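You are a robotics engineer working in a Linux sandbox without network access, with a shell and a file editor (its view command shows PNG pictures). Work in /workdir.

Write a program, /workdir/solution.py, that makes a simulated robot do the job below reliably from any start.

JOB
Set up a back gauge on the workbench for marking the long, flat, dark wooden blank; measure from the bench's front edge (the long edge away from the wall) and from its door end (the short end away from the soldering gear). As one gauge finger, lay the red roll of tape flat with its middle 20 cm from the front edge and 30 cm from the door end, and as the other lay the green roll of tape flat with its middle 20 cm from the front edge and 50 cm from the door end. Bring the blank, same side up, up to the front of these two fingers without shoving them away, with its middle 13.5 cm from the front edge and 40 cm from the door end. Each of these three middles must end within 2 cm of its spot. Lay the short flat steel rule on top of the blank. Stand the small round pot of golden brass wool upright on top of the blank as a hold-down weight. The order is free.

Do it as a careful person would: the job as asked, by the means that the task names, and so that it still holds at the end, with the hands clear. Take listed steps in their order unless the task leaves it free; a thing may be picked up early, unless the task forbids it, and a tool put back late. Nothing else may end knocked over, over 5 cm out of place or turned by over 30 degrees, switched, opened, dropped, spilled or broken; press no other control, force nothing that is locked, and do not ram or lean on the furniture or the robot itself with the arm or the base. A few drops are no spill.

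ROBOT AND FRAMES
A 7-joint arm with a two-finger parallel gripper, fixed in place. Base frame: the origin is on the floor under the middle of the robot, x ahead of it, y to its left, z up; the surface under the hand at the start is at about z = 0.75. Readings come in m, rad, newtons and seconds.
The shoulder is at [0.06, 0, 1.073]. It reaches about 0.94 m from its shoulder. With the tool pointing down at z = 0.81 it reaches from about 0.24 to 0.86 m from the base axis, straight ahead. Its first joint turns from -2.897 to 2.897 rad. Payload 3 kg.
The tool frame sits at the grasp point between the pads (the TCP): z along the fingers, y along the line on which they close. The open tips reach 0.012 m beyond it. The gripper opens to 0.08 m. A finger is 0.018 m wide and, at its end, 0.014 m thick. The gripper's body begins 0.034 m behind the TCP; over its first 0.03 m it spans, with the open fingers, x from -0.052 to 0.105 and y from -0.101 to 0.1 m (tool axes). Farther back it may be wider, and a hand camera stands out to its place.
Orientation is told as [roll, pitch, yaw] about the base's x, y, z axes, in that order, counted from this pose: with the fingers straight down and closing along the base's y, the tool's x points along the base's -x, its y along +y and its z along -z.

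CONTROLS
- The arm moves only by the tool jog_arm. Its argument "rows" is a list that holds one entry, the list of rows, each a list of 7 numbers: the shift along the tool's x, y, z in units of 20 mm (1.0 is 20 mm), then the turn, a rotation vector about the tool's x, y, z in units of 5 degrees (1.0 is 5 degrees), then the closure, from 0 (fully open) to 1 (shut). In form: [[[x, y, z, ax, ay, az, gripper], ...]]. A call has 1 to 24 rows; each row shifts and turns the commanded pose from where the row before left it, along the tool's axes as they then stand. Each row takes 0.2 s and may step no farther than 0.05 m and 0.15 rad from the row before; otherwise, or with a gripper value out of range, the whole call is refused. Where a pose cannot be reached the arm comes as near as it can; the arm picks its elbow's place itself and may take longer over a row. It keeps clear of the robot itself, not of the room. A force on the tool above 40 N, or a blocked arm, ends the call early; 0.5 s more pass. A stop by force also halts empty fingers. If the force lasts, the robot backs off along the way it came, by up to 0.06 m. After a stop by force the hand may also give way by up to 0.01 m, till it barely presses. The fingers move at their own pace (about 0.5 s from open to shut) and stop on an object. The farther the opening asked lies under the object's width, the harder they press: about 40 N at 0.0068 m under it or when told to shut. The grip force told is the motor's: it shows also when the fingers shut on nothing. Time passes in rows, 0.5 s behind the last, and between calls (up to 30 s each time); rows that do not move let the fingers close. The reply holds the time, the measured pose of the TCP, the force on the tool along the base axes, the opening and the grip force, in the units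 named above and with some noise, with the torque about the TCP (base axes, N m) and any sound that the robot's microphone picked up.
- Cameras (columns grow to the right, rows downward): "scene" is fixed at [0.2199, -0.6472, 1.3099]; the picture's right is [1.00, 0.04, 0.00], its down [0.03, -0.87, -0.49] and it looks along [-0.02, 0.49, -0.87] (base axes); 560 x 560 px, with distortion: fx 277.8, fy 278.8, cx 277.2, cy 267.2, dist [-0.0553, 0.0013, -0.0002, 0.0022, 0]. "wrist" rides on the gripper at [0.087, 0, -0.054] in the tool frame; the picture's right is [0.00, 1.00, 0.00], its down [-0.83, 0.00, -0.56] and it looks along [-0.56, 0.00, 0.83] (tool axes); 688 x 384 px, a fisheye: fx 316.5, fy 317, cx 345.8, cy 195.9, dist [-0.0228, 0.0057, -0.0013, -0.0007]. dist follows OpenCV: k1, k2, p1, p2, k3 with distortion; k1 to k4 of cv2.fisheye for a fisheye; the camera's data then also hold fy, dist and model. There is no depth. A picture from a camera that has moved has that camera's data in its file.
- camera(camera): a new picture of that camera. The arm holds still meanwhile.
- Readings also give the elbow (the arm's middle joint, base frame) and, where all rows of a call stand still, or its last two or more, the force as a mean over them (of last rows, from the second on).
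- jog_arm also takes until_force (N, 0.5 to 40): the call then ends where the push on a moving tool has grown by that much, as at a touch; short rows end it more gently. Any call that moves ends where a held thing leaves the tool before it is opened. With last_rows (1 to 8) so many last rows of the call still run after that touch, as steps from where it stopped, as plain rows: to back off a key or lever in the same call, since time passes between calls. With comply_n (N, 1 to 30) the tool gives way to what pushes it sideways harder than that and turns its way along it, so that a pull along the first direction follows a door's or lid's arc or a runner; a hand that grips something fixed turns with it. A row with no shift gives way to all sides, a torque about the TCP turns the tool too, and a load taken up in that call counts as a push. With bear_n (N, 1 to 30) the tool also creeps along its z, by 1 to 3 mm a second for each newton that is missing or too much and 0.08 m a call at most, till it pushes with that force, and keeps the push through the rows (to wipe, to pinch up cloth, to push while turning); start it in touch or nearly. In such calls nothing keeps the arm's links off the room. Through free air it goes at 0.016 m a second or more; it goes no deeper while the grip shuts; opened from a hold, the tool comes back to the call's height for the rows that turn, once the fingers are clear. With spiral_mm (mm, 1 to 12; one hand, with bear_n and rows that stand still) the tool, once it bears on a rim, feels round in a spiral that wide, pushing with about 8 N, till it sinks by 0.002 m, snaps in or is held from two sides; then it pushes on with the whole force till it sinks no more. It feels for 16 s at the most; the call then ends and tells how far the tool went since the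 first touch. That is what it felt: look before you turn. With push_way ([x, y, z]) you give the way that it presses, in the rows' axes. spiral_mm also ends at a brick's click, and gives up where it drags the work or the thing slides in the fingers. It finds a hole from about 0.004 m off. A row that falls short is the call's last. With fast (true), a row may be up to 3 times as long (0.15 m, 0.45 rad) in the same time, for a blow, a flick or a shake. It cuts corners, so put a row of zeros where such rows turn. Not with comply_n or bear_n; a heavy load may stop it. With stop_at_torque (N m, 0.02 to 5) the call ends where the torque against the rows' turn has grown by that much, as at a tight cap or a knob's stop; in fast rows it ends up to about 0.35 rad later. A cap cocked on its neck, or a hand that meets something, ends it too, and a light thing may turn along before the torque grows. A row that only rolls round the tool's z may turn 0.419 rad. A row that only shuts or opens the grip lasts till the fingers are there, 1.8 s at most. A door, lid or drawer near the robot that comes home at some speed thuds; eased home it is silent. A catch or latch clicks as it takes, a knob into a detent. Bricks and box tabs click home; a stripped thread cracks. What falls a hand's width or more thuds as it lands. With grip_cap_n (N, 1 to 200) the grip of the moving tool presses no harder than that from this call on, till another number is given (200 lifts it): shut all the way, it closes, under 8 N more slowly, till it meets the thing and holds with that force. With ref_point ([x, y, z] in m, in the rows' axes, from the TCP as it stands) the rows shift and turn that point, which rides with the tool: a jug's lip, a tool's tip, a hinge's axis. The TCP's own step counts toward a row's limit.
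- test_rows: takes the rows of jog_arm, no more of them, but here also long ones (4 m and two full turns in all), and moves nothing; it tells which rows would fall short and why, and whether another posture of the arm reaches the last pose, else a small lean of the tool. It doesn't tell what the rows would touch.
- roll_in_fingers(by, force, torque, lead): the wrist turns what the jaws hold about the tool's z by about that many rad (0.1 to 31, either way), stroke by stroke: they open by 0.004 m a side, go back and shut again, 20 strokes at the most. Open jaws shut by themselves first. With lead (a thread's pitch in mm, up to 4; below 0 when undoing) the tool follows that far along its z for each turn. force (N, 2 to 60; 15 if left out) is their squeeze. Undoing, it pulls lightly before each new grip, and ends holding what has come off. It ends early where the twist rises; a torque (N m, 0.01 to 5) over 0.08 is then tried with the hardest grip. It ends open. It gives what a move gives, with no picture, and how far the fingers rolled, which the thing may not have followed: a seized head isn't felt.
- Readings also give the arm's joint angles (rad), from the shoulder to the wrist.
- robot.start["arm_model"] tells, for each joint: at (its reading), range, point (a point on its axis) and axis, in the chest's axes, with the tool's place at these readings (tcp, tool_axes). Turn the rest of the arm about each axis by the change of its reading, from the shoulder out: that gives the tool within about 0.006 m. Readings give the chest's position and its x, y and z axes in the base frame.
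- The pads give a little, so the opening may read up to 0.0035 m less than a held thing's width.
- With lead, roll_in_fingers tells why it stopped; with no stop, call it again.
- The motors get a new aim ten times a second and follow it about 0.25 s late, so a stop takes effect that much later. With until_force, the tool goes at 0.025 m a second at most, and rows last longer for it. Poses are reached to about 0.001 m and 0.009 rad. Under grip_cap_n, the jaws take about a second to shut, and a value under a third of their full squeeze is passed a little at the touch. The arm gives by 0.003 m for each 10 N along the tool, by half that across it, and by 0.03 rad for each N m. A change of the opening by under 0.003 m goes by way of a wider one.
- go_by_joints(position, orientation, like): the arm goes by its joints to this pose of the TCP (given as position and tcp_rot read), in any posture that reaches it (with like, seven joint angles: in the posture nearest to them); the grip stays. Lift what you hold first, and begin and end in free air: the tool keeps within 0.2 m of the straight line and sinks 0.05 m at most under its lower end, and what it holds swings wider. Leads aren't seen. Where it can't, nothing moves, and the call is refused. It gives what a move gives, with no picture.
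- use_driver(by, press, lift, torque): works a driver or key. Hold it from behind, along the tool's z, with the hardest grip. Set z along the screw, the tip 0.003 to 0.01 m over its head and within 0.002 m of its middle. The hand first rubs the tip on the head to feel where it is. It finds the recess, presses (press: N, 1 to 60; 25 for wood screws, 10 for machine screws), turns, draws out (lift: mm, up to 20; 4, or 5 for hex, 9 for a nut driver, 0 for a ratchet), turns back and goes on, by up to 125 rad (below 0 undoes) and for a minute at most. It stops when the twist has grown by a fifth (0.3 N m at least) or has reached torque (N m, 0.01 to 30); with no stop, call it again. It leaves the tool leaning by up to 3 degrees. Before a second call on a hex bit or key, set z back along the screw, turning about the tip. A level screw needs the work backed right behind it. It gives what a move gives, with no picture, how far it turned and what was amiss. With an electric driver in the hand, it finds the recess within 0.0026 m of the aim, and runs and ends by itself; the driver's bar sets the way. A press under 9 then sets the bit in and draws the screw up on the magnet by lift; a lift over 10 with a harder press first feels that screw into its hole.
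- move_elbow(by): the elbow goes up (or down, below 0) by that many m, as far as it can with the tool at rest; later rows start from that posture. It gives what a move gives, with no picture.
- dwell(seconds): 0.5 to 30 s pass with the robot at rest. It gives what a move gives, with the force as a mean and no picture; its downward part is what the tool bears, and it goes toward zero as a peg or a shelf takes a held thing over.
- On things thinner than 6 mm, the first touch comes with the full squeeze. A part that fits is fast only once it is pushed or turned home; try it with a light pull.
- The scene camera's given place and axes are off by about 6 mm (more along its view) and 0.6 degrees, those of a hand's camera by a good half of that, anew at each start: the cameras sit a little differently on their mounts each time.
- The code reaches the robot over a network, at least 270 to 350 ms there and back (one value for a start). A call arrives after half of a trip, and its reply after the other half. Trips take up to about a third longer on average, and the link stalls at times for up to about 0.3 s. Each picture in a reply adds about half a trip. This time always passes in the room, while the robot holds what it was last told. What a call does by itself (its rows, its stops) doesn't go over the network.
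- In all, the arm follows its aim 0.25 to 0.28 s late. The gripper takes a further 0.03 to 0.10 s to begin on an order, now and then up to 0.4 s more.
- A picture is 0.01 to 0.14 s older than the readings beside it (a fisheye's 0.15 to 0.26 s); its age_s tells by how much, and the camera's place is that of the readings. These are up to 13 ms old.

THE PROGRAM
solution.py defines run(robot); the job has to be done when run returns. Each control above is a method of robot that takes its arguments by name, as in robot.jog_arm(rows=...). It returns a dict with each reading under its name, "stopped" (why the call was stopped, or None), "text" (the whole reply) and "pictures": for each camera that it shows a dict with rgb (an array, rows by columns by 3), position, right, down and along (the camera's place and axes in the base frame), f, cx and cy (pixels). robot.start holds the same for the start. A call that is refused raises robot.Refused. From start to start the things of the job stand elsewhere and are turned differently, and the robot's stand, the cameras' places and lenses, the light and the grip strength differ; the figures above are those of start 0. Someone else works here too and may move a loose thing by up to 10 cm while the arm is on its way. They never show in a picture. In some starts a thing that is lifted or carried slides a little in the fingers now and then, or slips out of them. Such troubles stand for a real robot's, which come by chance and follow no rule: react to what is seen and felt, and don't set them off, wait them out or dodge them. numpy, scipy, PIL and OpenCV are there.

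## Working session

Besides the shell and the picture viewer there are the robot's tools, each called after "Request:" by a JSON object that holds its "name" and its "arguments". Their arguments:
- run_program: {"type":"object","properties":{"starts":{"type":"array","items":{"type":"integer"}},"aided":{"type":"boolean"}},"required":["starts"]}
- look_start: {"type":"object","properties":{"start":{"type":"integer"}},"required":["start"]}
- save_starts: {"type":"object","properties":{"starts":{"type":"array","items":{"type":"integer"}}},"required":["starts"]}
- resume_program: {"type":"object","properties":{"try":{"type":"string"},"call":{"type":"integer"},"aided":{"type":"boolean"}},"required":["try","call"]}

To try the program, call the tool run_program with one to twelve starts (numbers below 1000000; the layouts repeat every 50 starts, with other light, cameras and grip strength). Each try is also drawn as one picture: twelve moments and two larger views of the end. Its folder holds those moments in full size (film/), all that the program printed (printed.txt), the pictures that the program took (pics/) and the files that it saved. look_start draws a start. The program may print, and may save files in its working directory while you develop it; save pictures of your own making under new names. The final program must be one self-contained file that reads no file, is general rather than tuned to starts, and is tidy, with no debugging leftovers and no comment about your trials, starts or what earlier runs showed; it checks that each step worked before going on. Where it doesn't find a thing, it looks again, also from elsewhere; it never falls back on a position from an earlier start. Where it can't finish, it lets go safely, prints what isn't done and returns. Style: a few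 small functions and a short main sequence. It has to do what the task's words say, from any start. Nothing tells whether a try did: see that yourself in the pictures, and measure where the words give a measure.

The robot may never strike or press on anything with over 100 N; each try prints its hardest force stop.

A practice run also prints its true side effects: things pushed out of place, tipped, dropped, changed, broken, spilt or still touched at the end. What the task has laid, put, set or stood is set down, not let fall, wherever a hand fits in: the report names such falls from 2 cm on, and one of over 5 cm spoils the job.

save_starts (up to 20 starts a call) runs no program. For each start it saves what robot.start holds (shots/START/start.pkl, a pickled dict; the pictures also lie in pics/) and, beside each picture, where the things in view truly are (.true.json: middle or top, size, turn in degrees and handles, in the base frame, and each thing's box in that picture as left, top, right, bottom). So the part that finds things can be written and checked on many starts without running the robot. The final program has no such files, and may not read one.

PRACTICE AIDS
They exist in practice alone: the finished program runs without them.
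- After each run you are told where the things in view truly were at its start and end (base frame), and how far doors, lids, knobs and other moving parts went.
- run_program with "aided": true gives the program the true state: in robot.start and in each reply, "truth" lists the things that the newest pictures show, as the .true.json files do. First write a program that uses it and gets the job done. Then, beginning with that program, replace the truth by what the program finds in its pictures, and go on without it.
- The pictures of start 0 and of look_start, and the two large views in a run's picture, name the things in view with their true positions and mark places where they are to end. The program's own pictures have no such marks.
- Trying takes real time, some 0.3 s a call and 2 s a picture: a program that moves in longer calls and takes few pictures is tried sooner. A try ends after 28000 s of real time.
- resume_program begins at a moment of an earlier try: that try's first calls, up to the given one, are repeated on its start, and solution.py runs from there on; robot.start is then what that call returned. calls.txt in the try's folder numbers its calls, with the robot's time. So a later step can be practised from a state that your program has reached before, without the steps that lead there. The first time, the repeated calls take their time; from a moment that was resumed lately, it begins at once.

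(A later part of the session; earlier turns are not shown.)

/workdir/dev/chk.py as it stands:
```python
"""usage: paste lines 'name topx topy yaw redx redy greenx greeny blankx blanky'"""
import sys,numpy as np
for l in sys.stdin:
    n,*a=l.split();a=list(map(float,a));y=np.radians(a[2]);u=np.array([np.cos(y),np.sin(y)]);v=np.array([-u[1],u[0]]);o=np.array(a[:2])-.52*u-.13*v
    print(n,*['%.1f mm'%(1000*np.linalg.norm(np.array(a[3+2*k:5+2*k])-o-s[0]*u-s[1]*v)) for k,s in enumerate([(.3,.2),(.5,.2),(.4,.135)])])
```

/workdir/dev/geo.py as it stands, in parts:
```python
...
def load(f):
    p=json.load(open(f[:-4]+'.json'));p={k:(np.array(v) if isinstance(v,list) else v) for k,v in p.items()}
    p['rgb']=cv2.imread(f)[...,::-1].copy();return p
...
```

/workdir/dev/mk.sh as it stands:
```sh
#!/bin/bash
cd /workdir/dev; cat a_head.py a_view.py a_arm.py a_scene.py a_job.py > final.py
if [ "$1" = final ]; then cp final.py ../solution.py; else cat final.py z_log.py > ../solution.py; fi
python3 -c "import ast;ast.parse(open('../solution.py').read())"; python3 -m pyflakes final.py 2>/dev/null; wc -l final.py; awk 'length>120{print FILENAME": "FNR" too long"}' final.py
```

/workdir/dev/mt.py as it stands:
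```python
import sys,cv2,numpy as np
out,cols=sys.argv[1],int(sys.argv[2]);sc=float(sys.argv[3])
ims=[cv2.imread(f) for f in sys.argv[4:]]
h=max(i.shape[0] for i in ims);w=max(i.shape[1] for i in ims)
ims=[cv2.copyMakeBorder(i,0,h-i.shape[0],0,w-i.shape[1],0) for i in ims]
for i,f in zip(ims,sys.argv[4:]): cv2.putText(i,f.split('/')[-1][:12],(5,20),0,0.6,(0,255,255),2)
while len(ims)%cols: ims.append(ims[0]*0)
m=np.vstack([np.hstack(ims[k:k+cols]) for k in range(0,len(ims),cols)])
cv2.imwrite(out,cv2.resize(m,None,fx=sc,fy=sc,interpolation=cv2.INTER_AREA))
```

Request:
{"name": "resume_program", "arguments": {"try": "048_start1008", "call": 161}}

```text
start 1008: the program ran to its end; ended at 318 s after 0 calls; force stops 1, the hardest at 40 N; side effects: none; picture: runs/051_start1008/film.png
truly, at the start (base frame, m): insulating tape middle [0.301, 0.623, 0.759], turned -88.0 degrees; workbench front top [0.205, 0.46, 0.75], turned -45.0 degrees; insulating tape middle [0.247, 0.7, 0.759], turned -45.0 degrees; dark timber offcut middle [0.248, 0.383, 0.765], turned -45.0 degrees; steel rule middle [0.361, 0.532, 0.751], turned 45.0 degrees; brass wool tip cleaner middle [0.409, 0.562, 0.764], turned 51.0 degrees
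truly, at the end (base frame, m): insulating tape middle [0.098, 0.667, 0.759], turned -89.0 degrees; workbench front top [0.205, 0.46, 0.75], turned -45.0 degrees; insulating tape middle [0.24, 0.526, 0.759], turned -50.0 degrees; dark timber offcut middle [0.128, 0.553, 0.765], turned -43.0 degrees; steel rule middle [0.117, 0.561, 0.776], turned 137.0 degrees; brass wool tip cleaner middle [0.194, 0.488, 0.788], turned 68.0 degrees; desoldering pump middle [0.246, 0.848, 0.759], turned 10.0 degrees; pump release button middle [0.265, 0.851, 0.771], slid to -0.0 (shut 0.0, open 0.002); pump plunger middle [0.287, 0.855, 0.763], slid to 0.034 (shut 0.0, open 0.036); tweezers leg middle [0.392, 0.759, 0.755], turned to -0.0 degrees (shut 0.0, open 4.0); steel tweezers middle [0.385, 0.751, 0.751], turned -128.0 degrees; blown fuse middle [0.367, 0.819, 0.756], turned 31.0 degrees; switcher chip middle [0.388, 0.84, 0.756], turned 31.0 degrees; red test lead middle [0.475, 0.75, 0.763]; player front panel middle [0.53, 0.562, 0.789], turned 40.0 degrees; blue thread tape middle [0.266, 0.943, 0.756], turned -45.0 degrees
truly, parts that move: tweezers leg turns from 0 (shut) to 4 (open) degrees: -0 at the start, -0 to -0 on the way, -0 at the end; meter dial turns from 0 (shut) to 180 (open) degrees: 90 at the start, 90 to 90 on the way, 90 at the end; pump release button slides from 0 (shut) to 2 (open) mm: -0 at the start, -0 to -0 on the way, -0 at the end; pump plunger slides from 0 (shut) to 36 (open) mm: 34 at the start, 34 to 34 on the way, 34 at the end
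317.3 None [0.1148, 0.5627, 0.871] [0.8, 0.9, 0.7] 0.0799
```

Request:
{"name": "resume_program", "arguments": {"try": "048_start1008", "call": 137}}

```text
start 1008: the program ran to its end; ended at 268 s after 0 calls; force stops 0; side effects: steel rule is still touched; picture: runs/052_start1008/film.png
truly, at the start (base frame, m): insulating tape middle [0.301, 0.623, 0.759], turned -88.0 degrees; workbench front top [0.205, 0.46, 0.75], turned -45.0 degrees; insulating tape middle [0.247, 0.7, 0.759], turned -45.0 degrees; dark timber offcut middle [0.248, 0.383, 0.765], turned -45.0 degrees; steel rule middle [0.361, 0.532, 0.751], turned 45.0 degrees; brass wool tip cleaner middle [0.409, 0.562, 0.764], turned 51.0 degrees
truly, at the end (base frame, m): insulating tape middle [0.098, 0.667, 0.759], turned -89.0 degrees; workbench front top [0.205, 0.46, 0.75], turned -45.0 degrees; insulating tape middle [0.24, 0.526, 0.759], turned -50.0 degrees; dark timber offcut middle [0.128, 0.553, 0.765], turned -43.0 degrees; steel rule middle [0.344, 0.616, 0.751], turned 47.0 degrees; brass wool tip cleaner middle [0.194, 0.488, 0.788], turned 68.0 degrees; tweezers leg middle [0.392, 0.759, 0.755], turned to -0.0 degrees (shut 0.0, open 4.0); steel tweezers middle [0.385, 0.751, 0.751], turned -128.0 degrees; red test probe middle [0.454, 0.743, 0.755], turned -110.0 degrees; black test probe middle [0.472, 0.734, 0.755], turned -110.0 degrees; red test lead middle [0.475, 0.75, 0.763]; player front panel middle [0.53, 0.562, 0.789], turned 40.0 degrees; meter dial middle [0.553, 0.683, 0.796], turned to 90.0 degrees (shut 0.0, open 180.0); black test lead middle [0.515, 0.763, 0.772]; insulated screwdriver middle [0.535, 0.775, 0.761], turned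 -28.0 degrees; multimeter middle [0.571, 0.69, 0.787], turned -68.0 degrees
truly, parts that move: tweezers leg turns from 0 (shut) to 4 (open) degrees: -0 at the start, -0 to -0 on the way, -0 at the end; meter dial turns from 0 (shut) to 180 (open) degrees: 90 at the start, 90 to 90 on the way, 90 at the end
267.5 None [0.3449, 0.6185, 0.7643] [0.5, -0.4, 5.6] 0.02
```

Request:
{"name": "resume_program", "arguments": {"try": "048_start1008", "call": 154}}

```text
start 1008: the program ran to its end; ended at 303 s after 0 calls; force stops 1, the hardest at 40 N; side effects: steel rule is still touched; picture: runs/053_start1008/film.png
truly, at the start (base frame, m): insulating tape middle [0.301, 0.623, 0.759], turned -88.0 degrees; workbench front top [0.205, 0.46, 0.75], turned -45.0 degrees; insulating tape middle [0.247, 0.7, 0.759], turned -45.0 degrees; dark timber offcut middle [0.248, 0.383, 0.765], turned -45.0 degrees; steel rule middle [0.361, 0.532, 0.751], turned 45.0 degrees; brass wool tip cleaner middle [0.409, 0.562, 0.764], turned 51.0 degrees
truly, at the end (base frame, m): insulating tape middle [0.098, 0.667, 0.759], turned -89.0 degrees; workbench front top [0.205, 0.46, 0.75], turned -45.0 degrees; insulating tape middle [0.24, 0.526, 0.759], turned -50.0 degrees; dark timber offcut middle [0.128, 0.553, 0.765], turned -43.0 degrees; steel rule middle [0.345, 0.615, 0.761], turned 47.0 degrees; brass wool tip cleaner middle [0.194, 0.488, 0.788], turned 68.0 degrees; red test probe middle [0.454, 0.743, 0.755], turned -110.0 degrees; black test probe middle [0.472, 0.734, 0.755], turned -110.0 degrees; red test lead middle [0.475, 0.75, 0.763]; player front panel middle [0.53, 0.562, 0.789], turned 40.0 degrees; blown fuse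 middle [0.367, 0.819, 0.756], turned 31.0 degrees; meter dial middle [0.553, 0.683, 0.796], turned to 90.0 degrees (shut 0.0, open 180.0); black test lead middle [0.515, 0.763, 0.772]; insulated screwdriver middle [0.535, 0.775, 0.761], turned -28.0 degrees; multimeter middle [0.571, 0.69, 0.787], turned -68.0 degrees; large cross screwdriver middle [0.529, 0.495, 0.795], turned -133.0 degrees
truly, parts that move: meter dial turns from 0 (shut) to 180 (open) degrees: 90 at the start, 90 to 90 on the way, 90 at the end
302.8 None [0.3453, 0.616, 0.7734] [0.8, 0.9, 0.7] 0.0171
```

Request:
{"name": "resume_program", "arguments": {"try": "048_start1008", "call": 150}}

```text
start 1008: the program ran to its end; ended at 297 s after 0 calls; force stops 1, the hardest at 40 N; side effects: none; picture: runs/054_start1008/film.png
truly, at the start (base frame, m): insulating tape middle [0.301, 0.623, 0.759], turned -88.0 degrees; workbench front top [0.205, 0.46, 0.75], turned -45.0 degrees; insulating tape middle [0.247, 0.7, 0.759], turned -45.0 degrees; dark timber offcut middle [0.248, 0.383, 0.765], turned -45.0 degrees; steel rule middle [0.361, 0.532, 0.751], turned 45.0 degrees; brass wool tip cleaner middle [0.409, 0.562, 0.764], turned 51.0 degrees
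truly, at the end (base frame, m): insulating tape middle [0.098, 0.667, 0.759], turned -89.0 degrees; workbench front top [0.205, 0.46, 0.75], turned -45.0 degrees; insulating tape middle [0.24, 0.526, 0.759], turned -50.0 degrees; dark timber offcut middle [0.128, 0.553, 0.765], turned -43.0 degrees; steel rule middle [0.344, 0.616, 0.751], turned 47.0 degrees; brass wool tip cleaner middle [0.194, 0.488, 0.788], turned 68.0 degrees; tweezers leg middle [0.392, 0.759, 0.755], turned to -0.0 degrees (shut 0.0, open 4.0); steel tweezers middle [0.385, 0.751, 0.751], turned -128.0 degrees; red test probe middle [0.454, 0.743, 0.755], turned -110.0 degrees; black test probe middle [0.472, 0.734, 0.755], turned -110.0 degrees; red test lead middle [0.475, 0.75, 0.763]; player front panel middle [0.53, 0.562, 0.789], turned 40.0 degrees; meter dial middle [0.553, 0.683, 0.796], turned to 90.0 degrees (shut 0.0, open 180.0); black test lead middle [0.515, 0.763, 0.772]; insulated screwdriver middle [0.535, 0.775, 0.761], turned -28.0 degrees; multimeter middle [0.571, 0.69, 0.787], turned -68.0 degrees
truly, parts that move: meter dial turns from 0 (shut) to 180 (open) degrees: 90 at the start, 90 to 90 on the way, 90 at the end; tweezers leg turns from 0 (shut) to 4 (open) degrees: -0 at the start, -0 to -0 on the way, -0 at the end
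296.7 stopped in row 18: the force on the tool passed its limit at 40 N (the readings are from after the stop); the commanded pose is now the measured one [0.3454, 0.6165, 0.7633] [0.6, 1.2, 1.1] 0.0357
```

Request:
{"name": "resume_program", "arguments": {"try": "048_start1003", "call": 57}}

```text
start 1003: the program ran to its end; ended at 109 s after 0 calls; force stops 1, the hardest at 40 N; side effects: insulating tape is still touched; picture: runs/055_start1003/film.png
truly, at the start (base frame, m): insulating tape middle [0.354, 0.684, 0.759], turned 143.0 degrees; workbench front top [0.24, 0.495, 0.75], turned -45.0 degrees; insulating tape middle [0.283, 0.735, 0.759], turned -45.0 degrees; dark timber offcut middle [0.235, 0.411, 0.765], turned -45.0 degrees; steel rule middle [0.431, 0.615, 0.751], turned -45.0 degrees; brass wool tip cleaner middle [0.429, 0.602, 0.764], turned -68.0 degrees
truly, at the end (base frame, m): insulating tape middle [0.277, 0.656, 0.759], turned 155.0 degrees; workbench front top [0.24, 0.495, 0.75], turned -45.0 degrees; insulating tape middle [0.283, 0.735, 0.759], turned -45.0 degrees; dark timber offcut middle [0.235, 0.411, 0.765], turned -45.0 degrees; steel rule middle [0.431, 0.615, 0.751], turned -45.0 degrees; brass wool tip cleaner middle [0.429, 0.602, 0.764], turned -68.0 degrees; tweezers leg middle [0.428, 0.795, 0.755], turned to -0.0 degrees (shut 0.0, open 4.0); steel tweezers middle [0.421, 0.786, 0.751], turned -128.0 degrees; desoldering pump middle [0.281, 0.883, 0.759], turned 10.0 degrees; blown fuse middle [0.402, 0.854, 0.756], turned 31.0 degrees; pump plunger middle [0.323, 0.89, 0.763], slid to 0.034 (shut 0.0, open 0.036); red test probe middle [0.489, 0.778, 0.755], turned -110.0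 degrees; switcher chip middle [0.423, 0.875, 0.756], turned 31.0 degrees; black test probe middle [0.507, 0.769, 0.755], turned -110.0 degrees; red test lead middle [0.51, 0.785, 0.763]; black lead plug middle [0.548, 0.702, 0.789], turned -68.0 degrees
truly, parts that move: tweezers leg turns from 0 (shut) to 4 (open) degrees: -0 at the start, -0 to -0 on the way, -0 at the end; pump plunger slides from 0 (shut) to 36 (open) mm: 34 at the start, 34 to 34 on the way, 34 at the end; meter dial turns from 0 (shut) to 180 (open) degrees: 90 at the start, 90 to 90 on the way, 90 at the end; narrow ribbon cable turns from -12 (shut) to 80 (open) degrees: 2 at the start, 2 to 2 on the way, 2 at the end
108.5 stopped in row 8: the force on the tool passed its limit at 40 N (the readings are from after the stop); the commanded pose is now the measured one [0.2625, 0.6483, 0.7811] [-0.5, 0.0, 0.4] 0.011
```

```bash
cd /workdir; head -5 solution.py; dev/mk.sh final; cmp solution.py dev/v048_solution.py && cmp solution.py runs/048_start1003/solution.py && echo "identical to the file that ran the last ten"; grep -n -E "open\(|pickle|json|truth|print\(" solution.py; python3 dev/mt.py dev/m.png 4 0.6 $(for s in 1008 1014 1019 1022 1027 1031 1036 1043 1047 1003; do ls keep/048_start$s/pics/*_wrist.png | tail -3 | head -1; done)
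```

```text
def run(robot):
    s = robot.start
    print(s["time"], s["stopped"], s["position"], s["wrist_force"], s["finger_gap"])
890 final.py
identical to the file that ran the last ten
888:        print(f"Stopped: {trouble}. Not done:", ", ".join(thing.name for thing in THINGS if thing not in done))
```

View /workdir/dev/m.png

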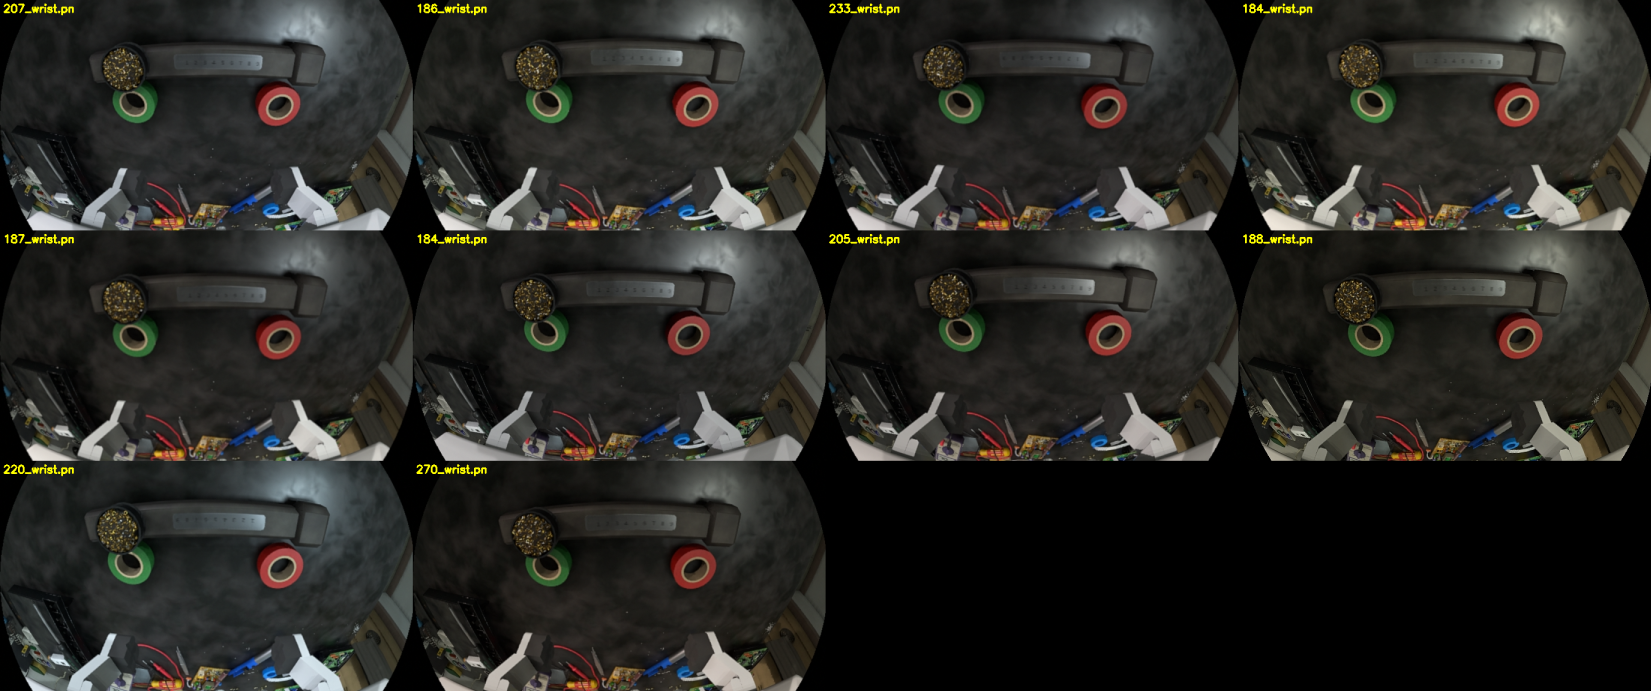

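Request:
{"name": "run_program", "arguments": {"starts": [2001,2005,2010,2016,2021,2025,2033,2038,2042,2048], "aided": false}}

```text
start 2001: the program ran to its end; ended at 344 s after 180 calls; force stops 0; side effects: none; picture: runs/056_start2001/film.png
truly, at the start (base frame, m): insulating tape middle [0.72, 0.22, 0.759], turned -90.0 degrees; workbench front top [0.52, 0.18, 0.75], turned -90.0 degrees; insulating tape middle [0.72, 0.32, 0.759], turned -90.0 degrees; dark timber offcut middle [0.478, -0.068, 0.765], turned -90.0 degrees; steel rule middle [0.74, 0.13, 0.751], turned -90.0 degrees; brass wool tip cleaner middle [0.731, 0.103, 0.764], turned 110.0 degrees; soldering iron middle [0.767, -0.305, 0.789], turned 0.0 degrees; solder reel middle [0.736, -0.378, 0.761], turned 0.0 degrees; iron stand middle [0.779, -0.305, 0.779], turned -90.0 degrees
truly, at the end (base frame, m): insulating tape middle [0.592, 0.401, 0.759], turned -90.0 degrees; workbench front top [0.52, 0.18, 0.75], turned -90.0 degrees; insulating tape middle [0.593, 0.201, 0.759], turned -90.0 degrees; dark timber offcut middle [0.532, 0.3, 0.765], turned -88.0 degrees; steel rule middle [0.531, 0.315, 0.776], turned 91.0 degrees; brass wool tip cleaner middle [0.533, 0.209, 0.788], turned 113.0 degrees; desoldering pump middle [0.823, 0.425, 0.759], turned -35.0 degrees; pump release button middle [0.839, 0.414, 0.771], slid to -0.0 (shut 0.0, open 0.002); pump plunger middle [0.858, 0.401, 0.763], slid to 0.034 (shut 0.0, open 0.036); tweezers leg middle [0.864, 0.259, 0.755], turned to -0.0 degrees (shut 0.0, open 4.0); steel tweezers middle [0.853, 0.258, 0.751], turned -173.0 degrees; blown fuse middle [0.888, 0.319, 0.756], turned -14.0 degrees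; switcher chip middle [0.918, 0.319, 0.756], turned -14.0 degrees; red test probe middle [0.896, 0.204, 0.755], turned -155.0 degrees
truly, parts that move: tweezers leg turns from 0 (shut) to 4 (open) degrees: -0 at the start, -0 to -0 on the way, -0 at the end; meter dial turns from 0 (shut) to 180 (open) degrees: 90 at the start, 90 to 90 on the way, 90 at the end; pump plunger slides from 0 (shut) to 36 (open) mm: 34 at the start, 34 to 34 on the way, 34 at the end; pump release button slides from 0 (shut) to 2 (open) mm: -0 at the start, -0 to -0 on the way, -0 at the end; narrow ribbon cable turns from -12 (shut) to 80 (open) degrees: 2 at the start, 2 to 2 on the way, 2 at the end; wide ribbon cable turns from -12 (shut) to 80 (open) degrees: -0 at the start, -0 to -0 on the way, -0 at the end; volume shaft turns from 0 (shut) to 270 (open) degrees: 0 at the start, 0 to 0 on the way, 0 at the end

start 2005: the program ran to its end; ended at 308 s after 159 calls; force stops 0; side effects: none; picture: runs/056_start2005/film.png
truly, at the start (base frame, m): insulating tape middle [0.353, 0.665, 0.759], turned -45.0 degrees; workbench front top [0.24, 0.495, 0.75], turned -45.0 degrees; insulating tape middle [0.295, 0.729, 0.759], turned -145.0 degrees; dark timber offcut middle [0.432, 0.221, 0.765], turned -45.0 degrees; steel rule middle [0.431, 0.615, 0.751], turned -45.0 degrees; brass wool tip cleaner middle [0.44, 0.621, 0.764], turned -105.0 degrees
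truly, at the end (base frame, m): insulating tape middle [0.132, 0.704, 0.759], turned -46.0 degrees; workbench front top [0.24, 0.495, 0.75], turned -45.0 degrees; insulating tape middle [0.273, 0.565, 0.759], turned -146.0 degrees; dark timber offcut middle [0.163, 0.589, 0.765], turned -43.0 degrees; steel rule middle [0.15, 0.599, 0.776], turned 137.0 degrees; brass wool tip cleaner middle [0.23, 0.524, 0.788], turned -89.0 degrees; desoldering pump middle [0.281, 0.883, 0.759], turned 10.0 degrees; pump release button middle [0.3, 0.886, 0.771], slid to -0.0 (shut 0.0, open 0.002); pump plunger middle [0.322, 0.89, 0.763], slid to 0.034 (shut 0.0, open 0.036); tweezers leg middle [0.427, 0.795, 0.755], turned to -0.0 degrees (shut 0.0, open 4.0); steel tweezers middle [0.42, 0.786, 0.751], turned -128.0 degrees; blown fuse middle [0.402, 0.854, 0.756], turned 31.0 degrees; switcher chip middle [0.423, 0.875, 0.756], turned 31.0 degrees
truly, parts that move: tweezers leg turns from 0 (shut) to 4 (open) degrees: -0 at the start, -0 to -0 on the way, -0 at the end; pump release button slides from 0 (shut) to 2 (open) mm: -0 at the start, -0 to -0 on the way, -0 at the end; pump plunger slides from 0 (shut) to 36 (open) mm: 34 at the start, 34 to 34 on the way, 34 at the end; meter dial turns from 0 (shut) to 180 (open) degrees: 90 at the start, 90 to 90 on the way, 90 at the end; narrow ribbon cable turns from -12 (shut) to 80 (open) degrees: 2 at the start, 2 to 2 on the way, 2 at the end

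start 2010: the program ran to its end; ended at 322 s after 161 calls; force stops 0; side effects: none; picture: runs/056_start2010/film.png
truly, at the start (base frame, m): insulating tape middle [0.363, 0.616, 0.759], turned -139.0 degrees; workbench front top [0.24, 0.424, 0.75], turned -45.0 degrees; insulating tape middle [0.283, 0.665, 0.759], turned -45.0 degrees; dark timber offcut middle [0.579, 0.12, 0.765], turned -45.0 degrees; steel rule middle [0.431, 0.545, 0.751], turned -45.0 degrees; brass wool tip cleaner middle [0.425, 0.512, 0.764], turned 135.0 degrees; soldering iron middle [0.758, 0.257, 0.789], turned 45.0 degrees; iron stand middle [0.766, 0.265, 0.779], turned -45.0 degrees; solder reel middle [0.787, 0.183, 0.761], turned 45.0 degrees; player top cover middle [0.641, 0.472, 0.765], turned -50.0 degrees; large cross screwdriver middle [0.564, 0.46, 0.795], turned -133.0 degrees; cleaning dish middle [0.765, 0.367, 0.76], turned -45.0 degrees; player front panel middle [0.565, 0.527, 0.789], turned 40.0 degrees; white vape middle [0.697, 0.483, 0.791], turned -31.0 degrees; iron cord middle [0.857, 0.12, 0.755]
truly, at the end (base frame, m): insulating tape middle [0.135, 0.634, 0.759], turned -138.0 degrees; workbench front top [0.24, 0.424, 0.75], turned -45.0 degrees; insulating tape middle [0.277, 0.492, 0.759], turned -45.0 degrees; dark timber offcut middle [0.164, 0.519, 0.765], turned -43.0 degrees; steel rule middle [0.151, 0.528, 0.776], turned 137.0 degrees; brass wool tip cleaner middle [0.23, 0.458, 0.788], turned 137.0 degrees; desoldering pump middle [0.281, 0.812, 0.759], turned 10.0 degrees; pump release button middle [0.3, 0.816, 0.771], slid to -0.0 (shut 0.0, open 0.002); pump plunger middle [0.322, 0.82, 0.763], slid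 to 0.034 (shut 0.0, open 0.036); tweezers leg middle [0.427, 0.724, 0.755], turned to -0.0 degrees (shut 0.0, open 4.0); steel tweezers middle [0.421, 0.715, 0.751], turned -128.0 degrees; blown fuse middle [0.402, 0.783, 0.756], turned 31.0 degrees; switcher chip middle [0.423, 0.805, 0.756], turned 31.0 degrees
truly, parts that move: meter dial turns from 0 (shut) to 180 (open) degrees: 90 at the start, 90 to 90 on the way, 90 at the end; tweezers leg turns from 0 (shut) to 4 (open) degrees: -0 at the start, -0 to -0 on the way, -0 at the end; pump plunger slides from 0 (shut) to 36 (open) mm: 34 at the start, 34 to 34 on the way, 34 at the end; pump release button slides from 0 (shut) to 2 (open) mm: -0 at the start, -0 to -0 on the way, -0 at the end; narrow ribbon cable turns from -12 (shut) to 80 (open) degrees: 2 at the start, 2 to 2 on the way, 2 at the end; wide ribbon cable turns from -12 (shut) to 80 (open) degrees: -0 at the start, -0 to -0 on the way, -0 at the end; volume shaft turns from 0 (shut) to 270 (open) degrees: 0 at the start, 0 to 0 on the way, 0 at the end

start 2016: the program ran to its end; ended at 340 s after 175 calls; force stops 0; side effects: none; picture: runs/056_start2016/film.png
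truly, at the start (base frame, m): insulating tape middle [0.318, 0.559, 0.759], turned -45.0 degrees; workbench front top [0.205, 0.389, 0.75], turned -45.0 degrees; insulating tape middle [0.273, 0.64, 0.759], turned -68.0 degrees; dark timber offcut middle [0.31, 0.21, 0.765], turned -45.0 degrees; steel rule middle [0.396, 0.509, 0.751], turned -45.0 degrees; brass wool tip cleaner middle [0.417, 0.446, 0.764], turned -45.0 degrees; desoldering pump middle [0.246, 0.777, 0.759], turned 10.0 degrees
truly, at the end (base frame, m): insulating tape middle [0.097, 0.598, 0.759], turned -45.0 degrees; workbench front top [0.205, 0.389, 0.75], turned -45.0 degrees; insulating tape middle [0.24, 0.457, 0.759], turned -68.0 degrees; dark timber offcut middle [0.126, 0.482, 0.765], turned -43.0 degrees; steel rule middle [0.113, 0.491, 0.776], turned -43.0 degrees; brass wool tip cleaner middle [0.196, 0.418, 0.788], turned -27.0 degrees; desoldering pump middle [0.246, 0.777, 0.759], turned 10.0 degrees; pump release button middle [0.264, 0.78, 0.771], slid to -0.0 (shut 0.0, open 0.002); pump plunger middle [0.287, 0.784, 0.763], slid to 0.034 (shut 0.0, open 0.036); tweezers leg middle [0.392, 0.689, 0.755], turned to -0.0 degrees (shut 0.0, open 4.0); steel tweezers middle [0.385, 0.68, 0.751], turned -128.0 degrees; blown fuse middle [0.366, 0.748, 0.756], turned 31.0 degrees; switcher chip middle [0.388, 0.769, 0.756], turned 31.0 degrees
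truly, parts that move: tweezers leg turns from 0 (shut) to 4 (open) degrees: -0 at the start, -0 to -0 on the way, -0 at the end; meter dial turns from 0 (shut) to 180 (open) degrees: 90 at the start, 90 to 90 on the way, 90 at the end; pump plunger slides from 0 (shut) to 36 (open) mm: 34 at the start, 34 to 34 on the way, 34 at the end; pump release button slides from 0 (shut) to 2 (open) mm: -0 at the start, -0 to -0 on the way, -0 at the end; narrow ribbon cable turns from -12 (shut) to 80 (open) degrees: 2 at the start, 2 to 2 on the way, 2 at the end; select button slides from 0 (shut) to 2 (open) mm: -0 at the start, -0 to -0 on the way, -0 at the end; wide ribbon cable turns from -12 (shut) to 80 (open) degrees: -0 at the start, -0 to -0 on the way, -0 at the end; volume shaft turns from 0 (shut) to 270 (open) degrees: 0 at the start, 0 to 0 on the way, 0 at the end

start 2021: the program ran to its end; ended at 312 s after 161 calls; force stops 0; side effects: none; picture: runs/056_start2021/film.png
truly, at the start (base frame, m): insulating tape middle [0.36, 0.687, 0.759], turned 124.0 degrees; workbench front top [0.24, 0.495, 0.75], turned -45.0 degrees; insulating tape middle [0.283, 0.736, 0.759], turned -45.0 degrees; dark timber offcut middle [0.622, 0.234, 0.765], turned -45.0 degrees; steel rule middle [0.431, 0.615, 0.751], turned -45.0 degrees; brass wool tip cleaner middle [0.411, 0.595, 0.764], turned 50.0 degrees; soldering iron middle [0.758, 0.327, 0.789], turned 45.0 degrees; iron stand middle [0.766, 0.335, 0.779], turned -45.0 degrees; solder reel middle [0.787, 0.253, 0.761], turned 45.0 degrees; large cross screwdriver middle [0.564, 0.531, 0.795], turned -133.0 degrees; player top cover middle [0.641, 0.543, 0.765], turned -50.0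 degrees; player front panel middle [0.565, 0.597, 0.789], turned 40.0 degrees
truly, at the end (base frame, m): insulating tape middle [0.133, 0.703, 0.759], turned 123.0 degrees; workbench front top [0.24, 0.495, 0.75], turned -45.0 degrees; insulating tape middle [0.275, 0.563, 0.759], turned -45.0 degrees; dark timber offcut middle [0.165, 0.588, 0.765], turned -43.0 degrees; steel rule middle [0.151, 0.598, 0.776], turned 137.0 degrees; brass wool tip cleaner middle [0.232, 0.525, 0.788], turned 52.0 degrees; desoldering pump middle [0.281, 0.883, 0.759], turned 10.0 degrees; pump release button middle [0.3, 0.886, 0.771], slid to -0.0 (shut 0.0, open 0.002); pump plunger middle [0.322, 0.89, 0.763], slid to 0.034 (shut 0.0, open 0.036); tweezers leg middle [0.427, 0.795, 0.755], turned to -0.0 degrees (shut 0.0, open 4.0); steel tweezers middle [0.42, 0.786, 0.751], turned -128.0 degrees; blown fuse middle [0.402, 0.854, 0.756], turned 31.0 degrees; switcher chip middle [0.423, 0.875, 0.756], turned 31.0 degrees; red test probe middle [0.489, 0.778, 0.755], turned -110.0 degrees
truly, parts that move: tweezers leg turns from 0 (shut) to 4 (open) degrees: -0 at the start, -0 to -0 on the way, -0 at the end; pump release button slides from 0 (shut) to 2 (open) mm: -0 at the start, -0 to -0 on the way, -0 at the end; pump plunger slides from 0 (shut) to 36 (open) mm: 34 at the start, 34 to 34 on the way, 34 at the end; meter dial turns from 0 (shut) to 180 (open) degrees: 90 at the start, 90 to 90 on the way, 90 at the end; narrow ribbon cable turns from -12 (shut) to 80 (open) degrees: 2 at the start, 2 to 2 on the way, 2 at the end; wide ribbon cable turns from -12 (shut) to 80 (open) degrees: -0 at the start, -0 to -0 on the way, -0 at the end

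start 2025: the program ran to its end; ended at 313 s after 156 calls; force stops 0; side effects: none; picture: runs/056_start2025/film.png
truly, at the start (base frame, m): insulating tape middle [0.67, 0.22, 0.759], turned -90.0 degrees; workbench front top [0.47, 0.18, 0.75], turned -90.0 degrees; insulating tape middle [0.67, 0.32, 0.759], turned -90.0 degrees; dark timber offcut middle [0.392, 0.131, 0.765], turned -90.0 degrees; steel rule middle [0.69, 0.13, 0.751], turned -90.0 degrees; brass wool tip cleaner middle [0.72, 0.115, 0.764], turned -6.0 degrees
truly, at the end (base frame, m): insulating tape middle [0.541, 0.402, 0.759], turned -90.0 degrees; workbench front top [0.47, 0.18, 0.75], turned -90.0 degrees; insulating tape middle [0.542, 0.202, 0.759], turned -90.0 degrees; dark timber offcut middle [0.481, 0.299, 0.765], turned -88.0 degrees; steel rule middle [0.478, 0.315, 0.776], turned 92.0 degrees; brass wool tip cleaner middle [0.483, 0.205, 0.788], turned 10.0 degrees; desoldering pump middle [0.773, 0.425, 0.759], turned -35.0 degrees; pump release button middle [0.789, 0.414, 0.771], slid to -0.0 (shut 0.0, open 0.002); pump plunger middle [0.808, 0.401, 0.763], slid to 0.034 (shut 0.0, open 0.036); tweezers leg middle [0.814, 0.259, 0.755], turned to -0.0 degrees (shut 0.0, open 4.0); steel tweezers middle [0.803, 0.258, 0.751], turned -173.0 degrees; blown fuse middle [0.838, 0.319, 0.756], turned -14.0 degrees; switcher chip middle [0.868, 0.319, 0.756], turned -14.0 degrees
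truly, parts that move: tweezers leg turns from 0 (shut) to 4 (open) degrees: -0 at the start, -0 to -0 on the way, -0 at the end; meter dial turns from 0 (shut) to 180 (open) degrees: 90 at the start, 90 to 90 on the way, 90 at the end; pump plunger slides from 0 (shut) to 36 (open) mm: 34 at the start, 34 to 34 on the way, 34 at the end; pump release button slides from 0 (shut) to 2 (open) mm: -0 at the start, -0 to -0 on the way, -0 at the end; narrow ribbon cable turns from -12 (shut) to 80 (open) degrees: 2 at the start, 2 to 2 on the way, 2 at the end; wide ribbon cable turns from -12 (shut) to 80 (open) degrees: -0 at the start, -0 to -0 on the way, -0 at the end

start 2033: the program ran to its end; ended at 303 s after 156 calls; force stops 0; side effects: none; picture: runs/056_start2033/film.png
truly, at the start (base frame, m): insulating tape middle [0.227, 0.624, 0.759], turned -177.0 degrees; workbench front top [0.134, 0.46, 0.75], turned -45.0 degrees; insulating tape middle [0.177, 0.7, 0.759], turned -45.0 degrees; dark timber offcut middle [0.19, 0.288, 0.765], turned -45.0 degrees; steel rule middle [0.325, 0.58, 0.751], turned -45.0 degrees; brass wool tip cleaner middle [0.31, 0.582, 0.764], turned 175.0 degrees
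truly, at the end (base frame, m): insulating tape middle [0.026, 0.669, 0.759], turned -177.0 degrees; workbench front top [0.134, 0.46, 0.75], turned -45.0 degrees; insulating tape middle [0.168, 0.529, 0.759], turned -45.0 degrees; dark timber offcut middle [0.057, 0.552, 0.765], turned -43.0 degrees; steel rule middle [0.045, 0.562, 0.776], turned 136.0 degrees; brass wool tip cleaner middle [0.125, 0.489, 0.788], turned 176.0 degrees; desoldering pump middle [0.175, 0.848, 0.759], turned 10.0 degrees; pump release button middle [0.194, 0.851, 0.771], slid to -0.0 (shut 0.0, open 0.002); pump plunger middle [0.217, 0.855, 0.763], slid to 0.034 (shut 0.0, open 0.036); tweezers leg middle [0.322, 0.759, 0.755], turned to -0.0 degrees (shut 0.0, open 4.0); steel tweezers middle [0.315, 0.751, 0.751], turned -128.0 degrees; blown fuse middle [0.296, 0.819, 0.756], turned 31.0 degrees; switcher chip middle [0.317, 0.84, 0.756], turned 31.0 degrees; red test probe middle [0.383, 0.743, 0.755], turned -110.0 degrees
truly, parts that move: meter dial turns from 0 (shut) to 180 (open) degrees: 90 at the start, 90 to 90 on the way, 90 at the end; station power switch turns from -12 (shut) to 12 (open) degrees: -12 at the start, -12 to -12 on the way, -12 at the end; tweezers leg turns from 0 (shut) to 4 (open) degrees: -0 at the start, -0 to -0 on the way, -0 at the end; pump plunger slides from 0 (shut) to 36 (open) mm: 34 at the start, 34 to 34 on the way, 34 at the end; pump release button slides from 0 (shut) to 2 (open) mm: -0 at the start, -0 to -0 on the way, -0 at the end; narrow ribbon cable turns from -12 (shut) to 80 (open) degrees: 2 at the start, 2 to 2 on the way, 2 at the end; wide ribbon cable turns from -12 (shut) to 80 (open) degrees: -0 at the start, -0 to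 -0 on the way, -0 at the end

start 2038: the program ran to its end; ended at 350 s after 176 calls; force stops 0; side effects: none; picture: runs/056_start2038/film.png
truly, at the start (base frame, m): insulating tape middle [0.318, 0.629, 0.759], turned -45.0 degrees; workbench front top [0.205, 0.46, 0.75], turned -45.0 degrees; insulating tape middle [0.262, 0.701, 0.759], turned 164.0 degrees; dark timber offcut middle [0.433, 0.161, 0.765], turned -45.0 degrees; steel rule middle [0.396, 0.58, 0.751], turned -45.0 degrees; brass wool tip cleaner middle [0.402, 0.589, 0.764], turned -80.0 degrees; player front panel middle [0.53, 0.562, 0.789], turned 40.0 degrees; large cross screwdriver middle [0.529, 0.495, 0.795], turned -133.0 degrees; red lead plug middle [0.52, 0.65, 0.789], turned -68.0 degrees; player top cover middle [0.606, 0.507, 0.765], turned -50.0 degrees; black lead plug middle [0.513, 0.666, 0.789], turned -68.0 degrees; meter dial middle [0.553, 0.683, 0.796], turned to 90.0 degrees (shut 0.0, open 180.0); white vape middle [0.662, 0.518, 0.791], turned -31.0 degrees; oval cap middle [0.645, 0.578, 0.792], turned -67.0 degrees; multimeter middle [0.571, 0.69, 0.787], turned -68.0 degrees; tweezers leg middle [0.392, 0.759, 0.755], turned to -0.0 degrees (shut 0.0, open 4.0)
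truly, at the end (base frame, m): insulating tape middle [0.098, 0.669, 0.759], turned -45.0 degrees; workbench front top [0.205, 0.46, 0.75], turned -45.0 degrees; insulating tape middle [0.24, 0.525, 0.759], turned 164.0 degrees; dark timber offcut middle [0.126, 0.553, 0.765], turned -43.0 degrees; steel rule middle [0.114, 0.563, 0.776], turned -43.0 degrees; brass wool tip cleaner middle [0.194, 0.488, 0.788], turned -63.0 degrees; desoldering pump middle [0.246, 0.848, 0.759], turned 10.0 degrees; pump release button middle [0.265, 0.851, 0.771], slid to -0.0 (shut 0.0, open 0.002); pump plunger middle [0.287, 0.855, 0.763], slid to 0.034 (shut 0.0, open 0.036); tweezers leg middle [0.392, 0.759, 0.755], turned to -0.0 degrees (shut 0.0, open 4.0); steel tweezers middle [0.385, 0.751, 0.751], turned -128.0 degrees; blown fuse middle [0.367, 0.819, 0.756], turned 31.0 degrees; switcher chip middle [0.388, 0.84, 0.756], turned 31.0 degrees
truly, parts that move: meter dial turns from 0 (shut) to 180 (open) degrees: 90 at the start, 90 to 90 on the way, 90 at the end; tweezers leg turns from 0 (shut) to 4 (open) degrees: -0 at the start, -0 to -0 on the way, -0 at the end; pump plunger slides from 0 (shut) to 36 (open) mm: 34 at the start, 34 to 34 on the way, 34 at the end; pump release button slides from 0 (shut) to 2 (open) mm: -0 at the start, -0 to -0 on the way, -0 at the end; narrow ribbon cable turns from -12 (shut) to 80 (open) degrees: 2 at the start, 2 to 2 on the way, 2 at the end; wide ribbon cable turns from -12 (shut) to 80 (open) degrees: -0 at the start, -0 to -0 on the way, -0 at the end; volume shaft turns from 0 (shut) to 270 (open) degrees: 0 at the start, 0 to 0 on the way, 0 at the end; top grey drawer unit drawer slides from 0 (shut) to 455 (open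) mm: 0 at the start, 0 to 0 on the way, 0 at the end

start 2042: the program ran to its end; ended at 319 s after 163 calls; force stops 0; side effects: none; picture: runs/056_start2042/film.png
truly, at the start (base frame, m): insulating tape middle [0.67, 0.22, 0.759], turned -90.0 degrees; workbench front top [0.47, 0.18, 0.75], turned -90.0 degrees; insulating tape middle [0.67, 0.32, 0.759], turned -90.0 degrees; dark timber offcut middle [0.406, 0.011, 0.765], turned -90.0 degrees; steel rule middle [0.69, 0.13, 0.751], turned -90.0 degrees; brass wool tip cleaner middle [0.623, 0.101, 0.763], turned 7.0 degrees; desoldering pump middle [0.773, 0.425, 0.759], turned -35.0 degrees
truly, at the end (base frame, m): insulating tape middle [0.543, 0.403, 0.759], turned -93.0 degrees; workbench front top [0.47, 0.18, 0.75], turned -90.0 degrees; insulating tape middle [0.542, 0.202, 0.759], turned -90.0 degrees; dark timber offcut middle [0.482, 0.299, 0.765], turned -88.0 degrees; steel rule middle [0.481, 0.315, 0.776], turned 91.0 degrees; brass wool tip cleaner middle [0.485, 0.206, 0.788], turned 23.0 degrees; desoldering pump middle [0.773, 0.425, 0.759], turned -35.0 degrees; pump release button middle [0.789, 0.414, 0.771], slid to -0.0 (shut 0.0, open 0.002); pump plunger middle [0.808, 0.401, 0.763], slid to 0.034 (shut 0.0, open 0.036); tweezers leg middle [0.814, 0.259, 0.755], turned to -0.0 degrees (shut 0.0, open 4.0); steel tweezers middle [0.803, 0.258, 0.751], turned -173.0 degrees; blown fuse middle [0.838, 0.319, 0.756], turned -14.0 degrees; switcher chip middle [0.868, 0.319, 0.756], turned -14.0 degrees; red test probe middle [0.846, 0.204, 0.755], turned -155.0 degrees
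truly, parts that move: tweezers leg turns from 0 (shut) to 4 (open) degrees: -0 at the start, -0 to -0 on the way, -0 at the end; pump plunger slides from 0 (shut) to 36 (open) mm: 34 at the start, 34 to 34 on the way, 34 at the end; pump release button slides from 0 (shut) to 2 (open) mm: -0 at the start, -0 to -0 on the way, -0 at the end; meter dial turns from 0 (shut) to 180 (open) degrees: 90 at the start, 90 to 90 on the way, 90 at the end; narrow ribbon cable turns from -12 (shut) to 80 (open) degrees: 2 at the start, 2 to 2 on the way, 2 at the end; wide ribbon cable turns from -12 (shut) to 80 (open) degrees: -0 at the start, -0 to -0 on the way, -0 at the end; volume shaft turns from 0 (shut) to 270 (open) degrees: 0 at the start, 0 to 0 on the way, 0 at the end

start 2048: the program ran to its end; ended at 318 s after 161 calls; force stops 0; side effects: none; picture: runs/056_start2048/film.png
truly, at the start (base frame, m): insulating tape middle [0.321, 0.656, 0.759], turned 31.0 degrees; workbench front top [0.205, 0.46, 0.75], turned -45.0 degrees; insulating tape middle [0.247, 0.7, 0.759], turned -45.0 degrees; dark timber offcut middle [0.349, 0.238, 0.765], turned -45.0 degrees; steel rule middle [0.396, 0.58, 0.751], turned -45.0 degrees; brass wool tip cleaner middle [0.44, 0.551, 0.764], turned 37.0 degrees; large cross screwdriver middle [0.529, 0.495, 0.795], turned -133.0 degrees; soldering iron middle [0.723, 0.292, 0.789], turned 45.0 degrees; player top cover middle [0.606, 0.507, 0.765], turned -50.0 degrees; player front panel middle [0.53, 0.562, 0.789], turned 40.0 degrees; white vape middle [0.662, 0.518, 0.791], turned -31.0 degrees; iron stand middle [0.731, 0.3, 0.779], turned -45.0 degrees; cleaning dish middle [0.73,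 0.402, 0.76], turned -45.0 degrees; solder reel middle [0.752, 0.218, 0.761], turned 45.0 degrees; oval cap middle [0.645, 0.578, 0.792], turned -67.0 degrees; red lead plug middle [0.52, 0.65, 0.789], turned -68.0 degrees
truly, at the end (base frame, m): insulating tape middle [0.097, 0.668, 0.759], turned 31.0 degrees; workbench front top [0.205, 0.46, 0.75], turned -45.0 degrees; insulating tape middle [0.238, 0.53, 0.759], turned -45.0 degrees; dark timber offcut middle [0.127, 0.551, 0.765], turned -43.0 degrees; steel rule middle [0.116, 0.559, 0.776], turned 137.0 degrees; brass wool tip cleaner middle [0.194, 0.487, 0.788], turned 53.0 degrees; desoldering pump middle [0.246, 0.848, 0.759], turned 10.0 degrees; pump release button middle [0.265, 0.851, 0.771], slid to -0.0 (shut 0.0, open 0.002); pump plunger middle [0.287, 0.855, 0.763], slid to 0.034 (shut 0.0, open 0.036); tweezers leg middle [0.392, 0.759, 0.755], turned to -0.0 degrees (shut 0.0, open 4.0); steel tweezers middle [0.385, 0.751, 0.751], turned -128.0 degrees; blown fuse middle [0.367, 0.819, 0.756], turned 31.0 degrees; switcher chip middle [0.388, 0.84, 0.756], turned 31.0 degrees
truly, parts that move: meter dial turns from 0 (shut) to 180 (open) degrees: 90 at the start, 90 to 90 on the way, 90 at the end; tweezers leg turns from 0 (shut) to 4 (open) degrees: -0 at the start, -0 to -0 on the way, -0 at the end; pump plunger slides from 0 (shut) to 36 (open) mm: 34 at the start, 34 to 34 on the way, 34 at the end; pump release button slides from 0 (shut) to 2 (open) mm: -0 at the start, -0 to -0 on the way, -0 at the end; narrow ribbon cable turns from -12 (shut) to 80 (open) degrees: 2 at the start, 2 to 2 on the way, 2 at the end; select button slides from 0 (shut) to 2 (open) mm: -0 at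 the start, -0 to -0 on the way, -0 at the end; wide ribbon cable turns from -12 (shut) to 80 (open) degrees: -0 at the start, -0 to -0 on the way, -0 at the end; volume shaft turns from 0 (shut) to 270 (open) degrees: 0 at the start, 0 to 0 on the way, 0 at the end
```

```bash
cd /workdir; cp -r runs/056_start* keep/; python3 dev/chk.py <<E
2001 0.52 0.18 -90 0.592 0.401 0.593 0.201 0.532 0.3
2005 0.24 0.495 -45 0.132 0.704 0.273 0.565 0.163 0.589
2010 0.24 0.424 -45 0.135 0.634 0.277 0.492 0.164 0.519
2016 0.205 0.389 -45 0.097 0.598 0.24 0.457 0.126 0.482
2021 0.24 0.495 -45 0.133 0.703 0.275 0.563 0.165 0.588
2025 0.47 0.18 -90 0.541 0.402 0.542 0.202 0.481 0.299
2033 0.134 0.46 -45 0.026 0.669 0.168 0.529 0.057 0.552
2038 0.205 0.46 -45 0.098 0.669 0.24 0.525 0.126 0.553
2042 0.47 0.18 -90 0.543 0.403 0.542 0.202 0.482 0.299
2048 0.205 0.46 -45 0.097 0.668 0.238 0.53 0.127 0.551
E
cat runs/056_start*/printed.txt; cmp solution.py runs/056_start2001/solution.py && echo same
python3 - <<E
import json,glob,numpy as np
B={2001:(0.52,0.18,-90),2005:(0.24,0.495,-45),2010:(0.24,0.424,-45),2016:(0.205,0.389,-45),2021:(0.24,0.495,-45),2025:(0.47,0.18,-90),2033:(0.134,0.46,-45),2038:(0.205,0.46,-45),2042:(0.47,0.18,-90),2048:(0.205,0.46,-45)}
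for s,(x,y,a) in B.items():
    a=np.radians(a);u=np.array([np.cos(a),np.sin(a)]);v=np.array([-u[1],u[0]]);o=np.array([x,y])-.52*u-.13*v
    out=[]
    for f in sorted(glob.glob(f'runs/056_start{s}/pics/*_wrist.json')):
        j=json.load(open(f));p=np.array(j['position']);al=np.array(j['along'])
        h=np.array(al[:2])/np.linalg.norm(al[:2]);t=p[:2]+0.087*h
        if p[2]-.804<0.11: out.append('%s:(%.2f,%.2f)'%(f.split('/')[-1][:3],(t-o)@u,(t-o)@v))
    print(s,' '.join(out))
E
python3 dev/mt.py dev/m.png 4 0.55 $(for s in 2001 2005 2010 2016 2021 2025 2033 2038 2042 2048; do ls runs/056_start$s/pics/*_wrist.png | tail -3 | head -1; done)
```

```text
2001 2.2 mm 3.2 mm 7.0 mm
2005 4.4 mm 6.8 mm 7.1 mm
2010 5.1 mm 4.7 mm 8.5 mm
2016 4.4 mm 4.4 mm 5.2 mm
2021 3.1 mm 4.4 mm 7.8 mm
2025 2.2 mm 2.8 mm 6.1 mm
2033 4.4 mm 5.5 mm 5.6 mm
2038 4.0 mm 1.4 mm 5.2 mm
2042 4.2 mm 2.8 mm 7.1 mm
2048 3.5 mm 6.8 mm 4.2 mm
same
2001 071:(0.45,0.33) 090:(0.35,0.33) 111:(0.77,0.11) 133:(0.62,0.34) 155:(0.57,0.31) 182:(0.57,0.35)
2005 068:(0.45,0.33) 088:(0.37,0.32) 107:(0.85,0.10) 130:(0.60,0.36) 157:(0.58,0.35)
2010 067:(0.44,0.35) 088:(0.35,0.33) 108:(0.97,0.18) 131:(0.62,0.32) 159:(0.58,0.35)
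2016 066:(0.45,0.33) 086:(0.36,0.35) 105:(0.72,0.11) 127:(0.66,0.32) 155:(0.58,0.35) 177:(0.47,0.36)
2021 067:(0.44,0.35) 089:(0.36,0.32) 108:(0.97,0.24) 132:(0.60,0.32) 159:(0.58,0.35)
2025 066:(0.45,0.33) 085:(0.35,0.33) 105:(0.57,0.08) 127:(0.61,0.38) 154:(0.58,0.35)
2033 064:(0.44,0.31) 084:(0.35,0.33) 103:(0.68,0.07) 124:(0.58,0.34) 152:(0.58,0.35)
2038 068:(0.45,0.33) 088:(0.36,0.34) 107:(0.89,0.11) 130:(0.59,0.36) 157:(0.58,0.35) 177:(0.54,0.32)
2042 066:(0.45,0.33) 073:(0.44,0.26) 093:(0.35,0.33) 112:(0.69,0.09) 133:(0.62,0.28) 161:(0.58,0.35)
2048 070:(0.43,0.35) 092:(0.35,0.33) 111:(0.78,0.10) 132:(0.65,0.36) 160:(0.57,0.35)
```

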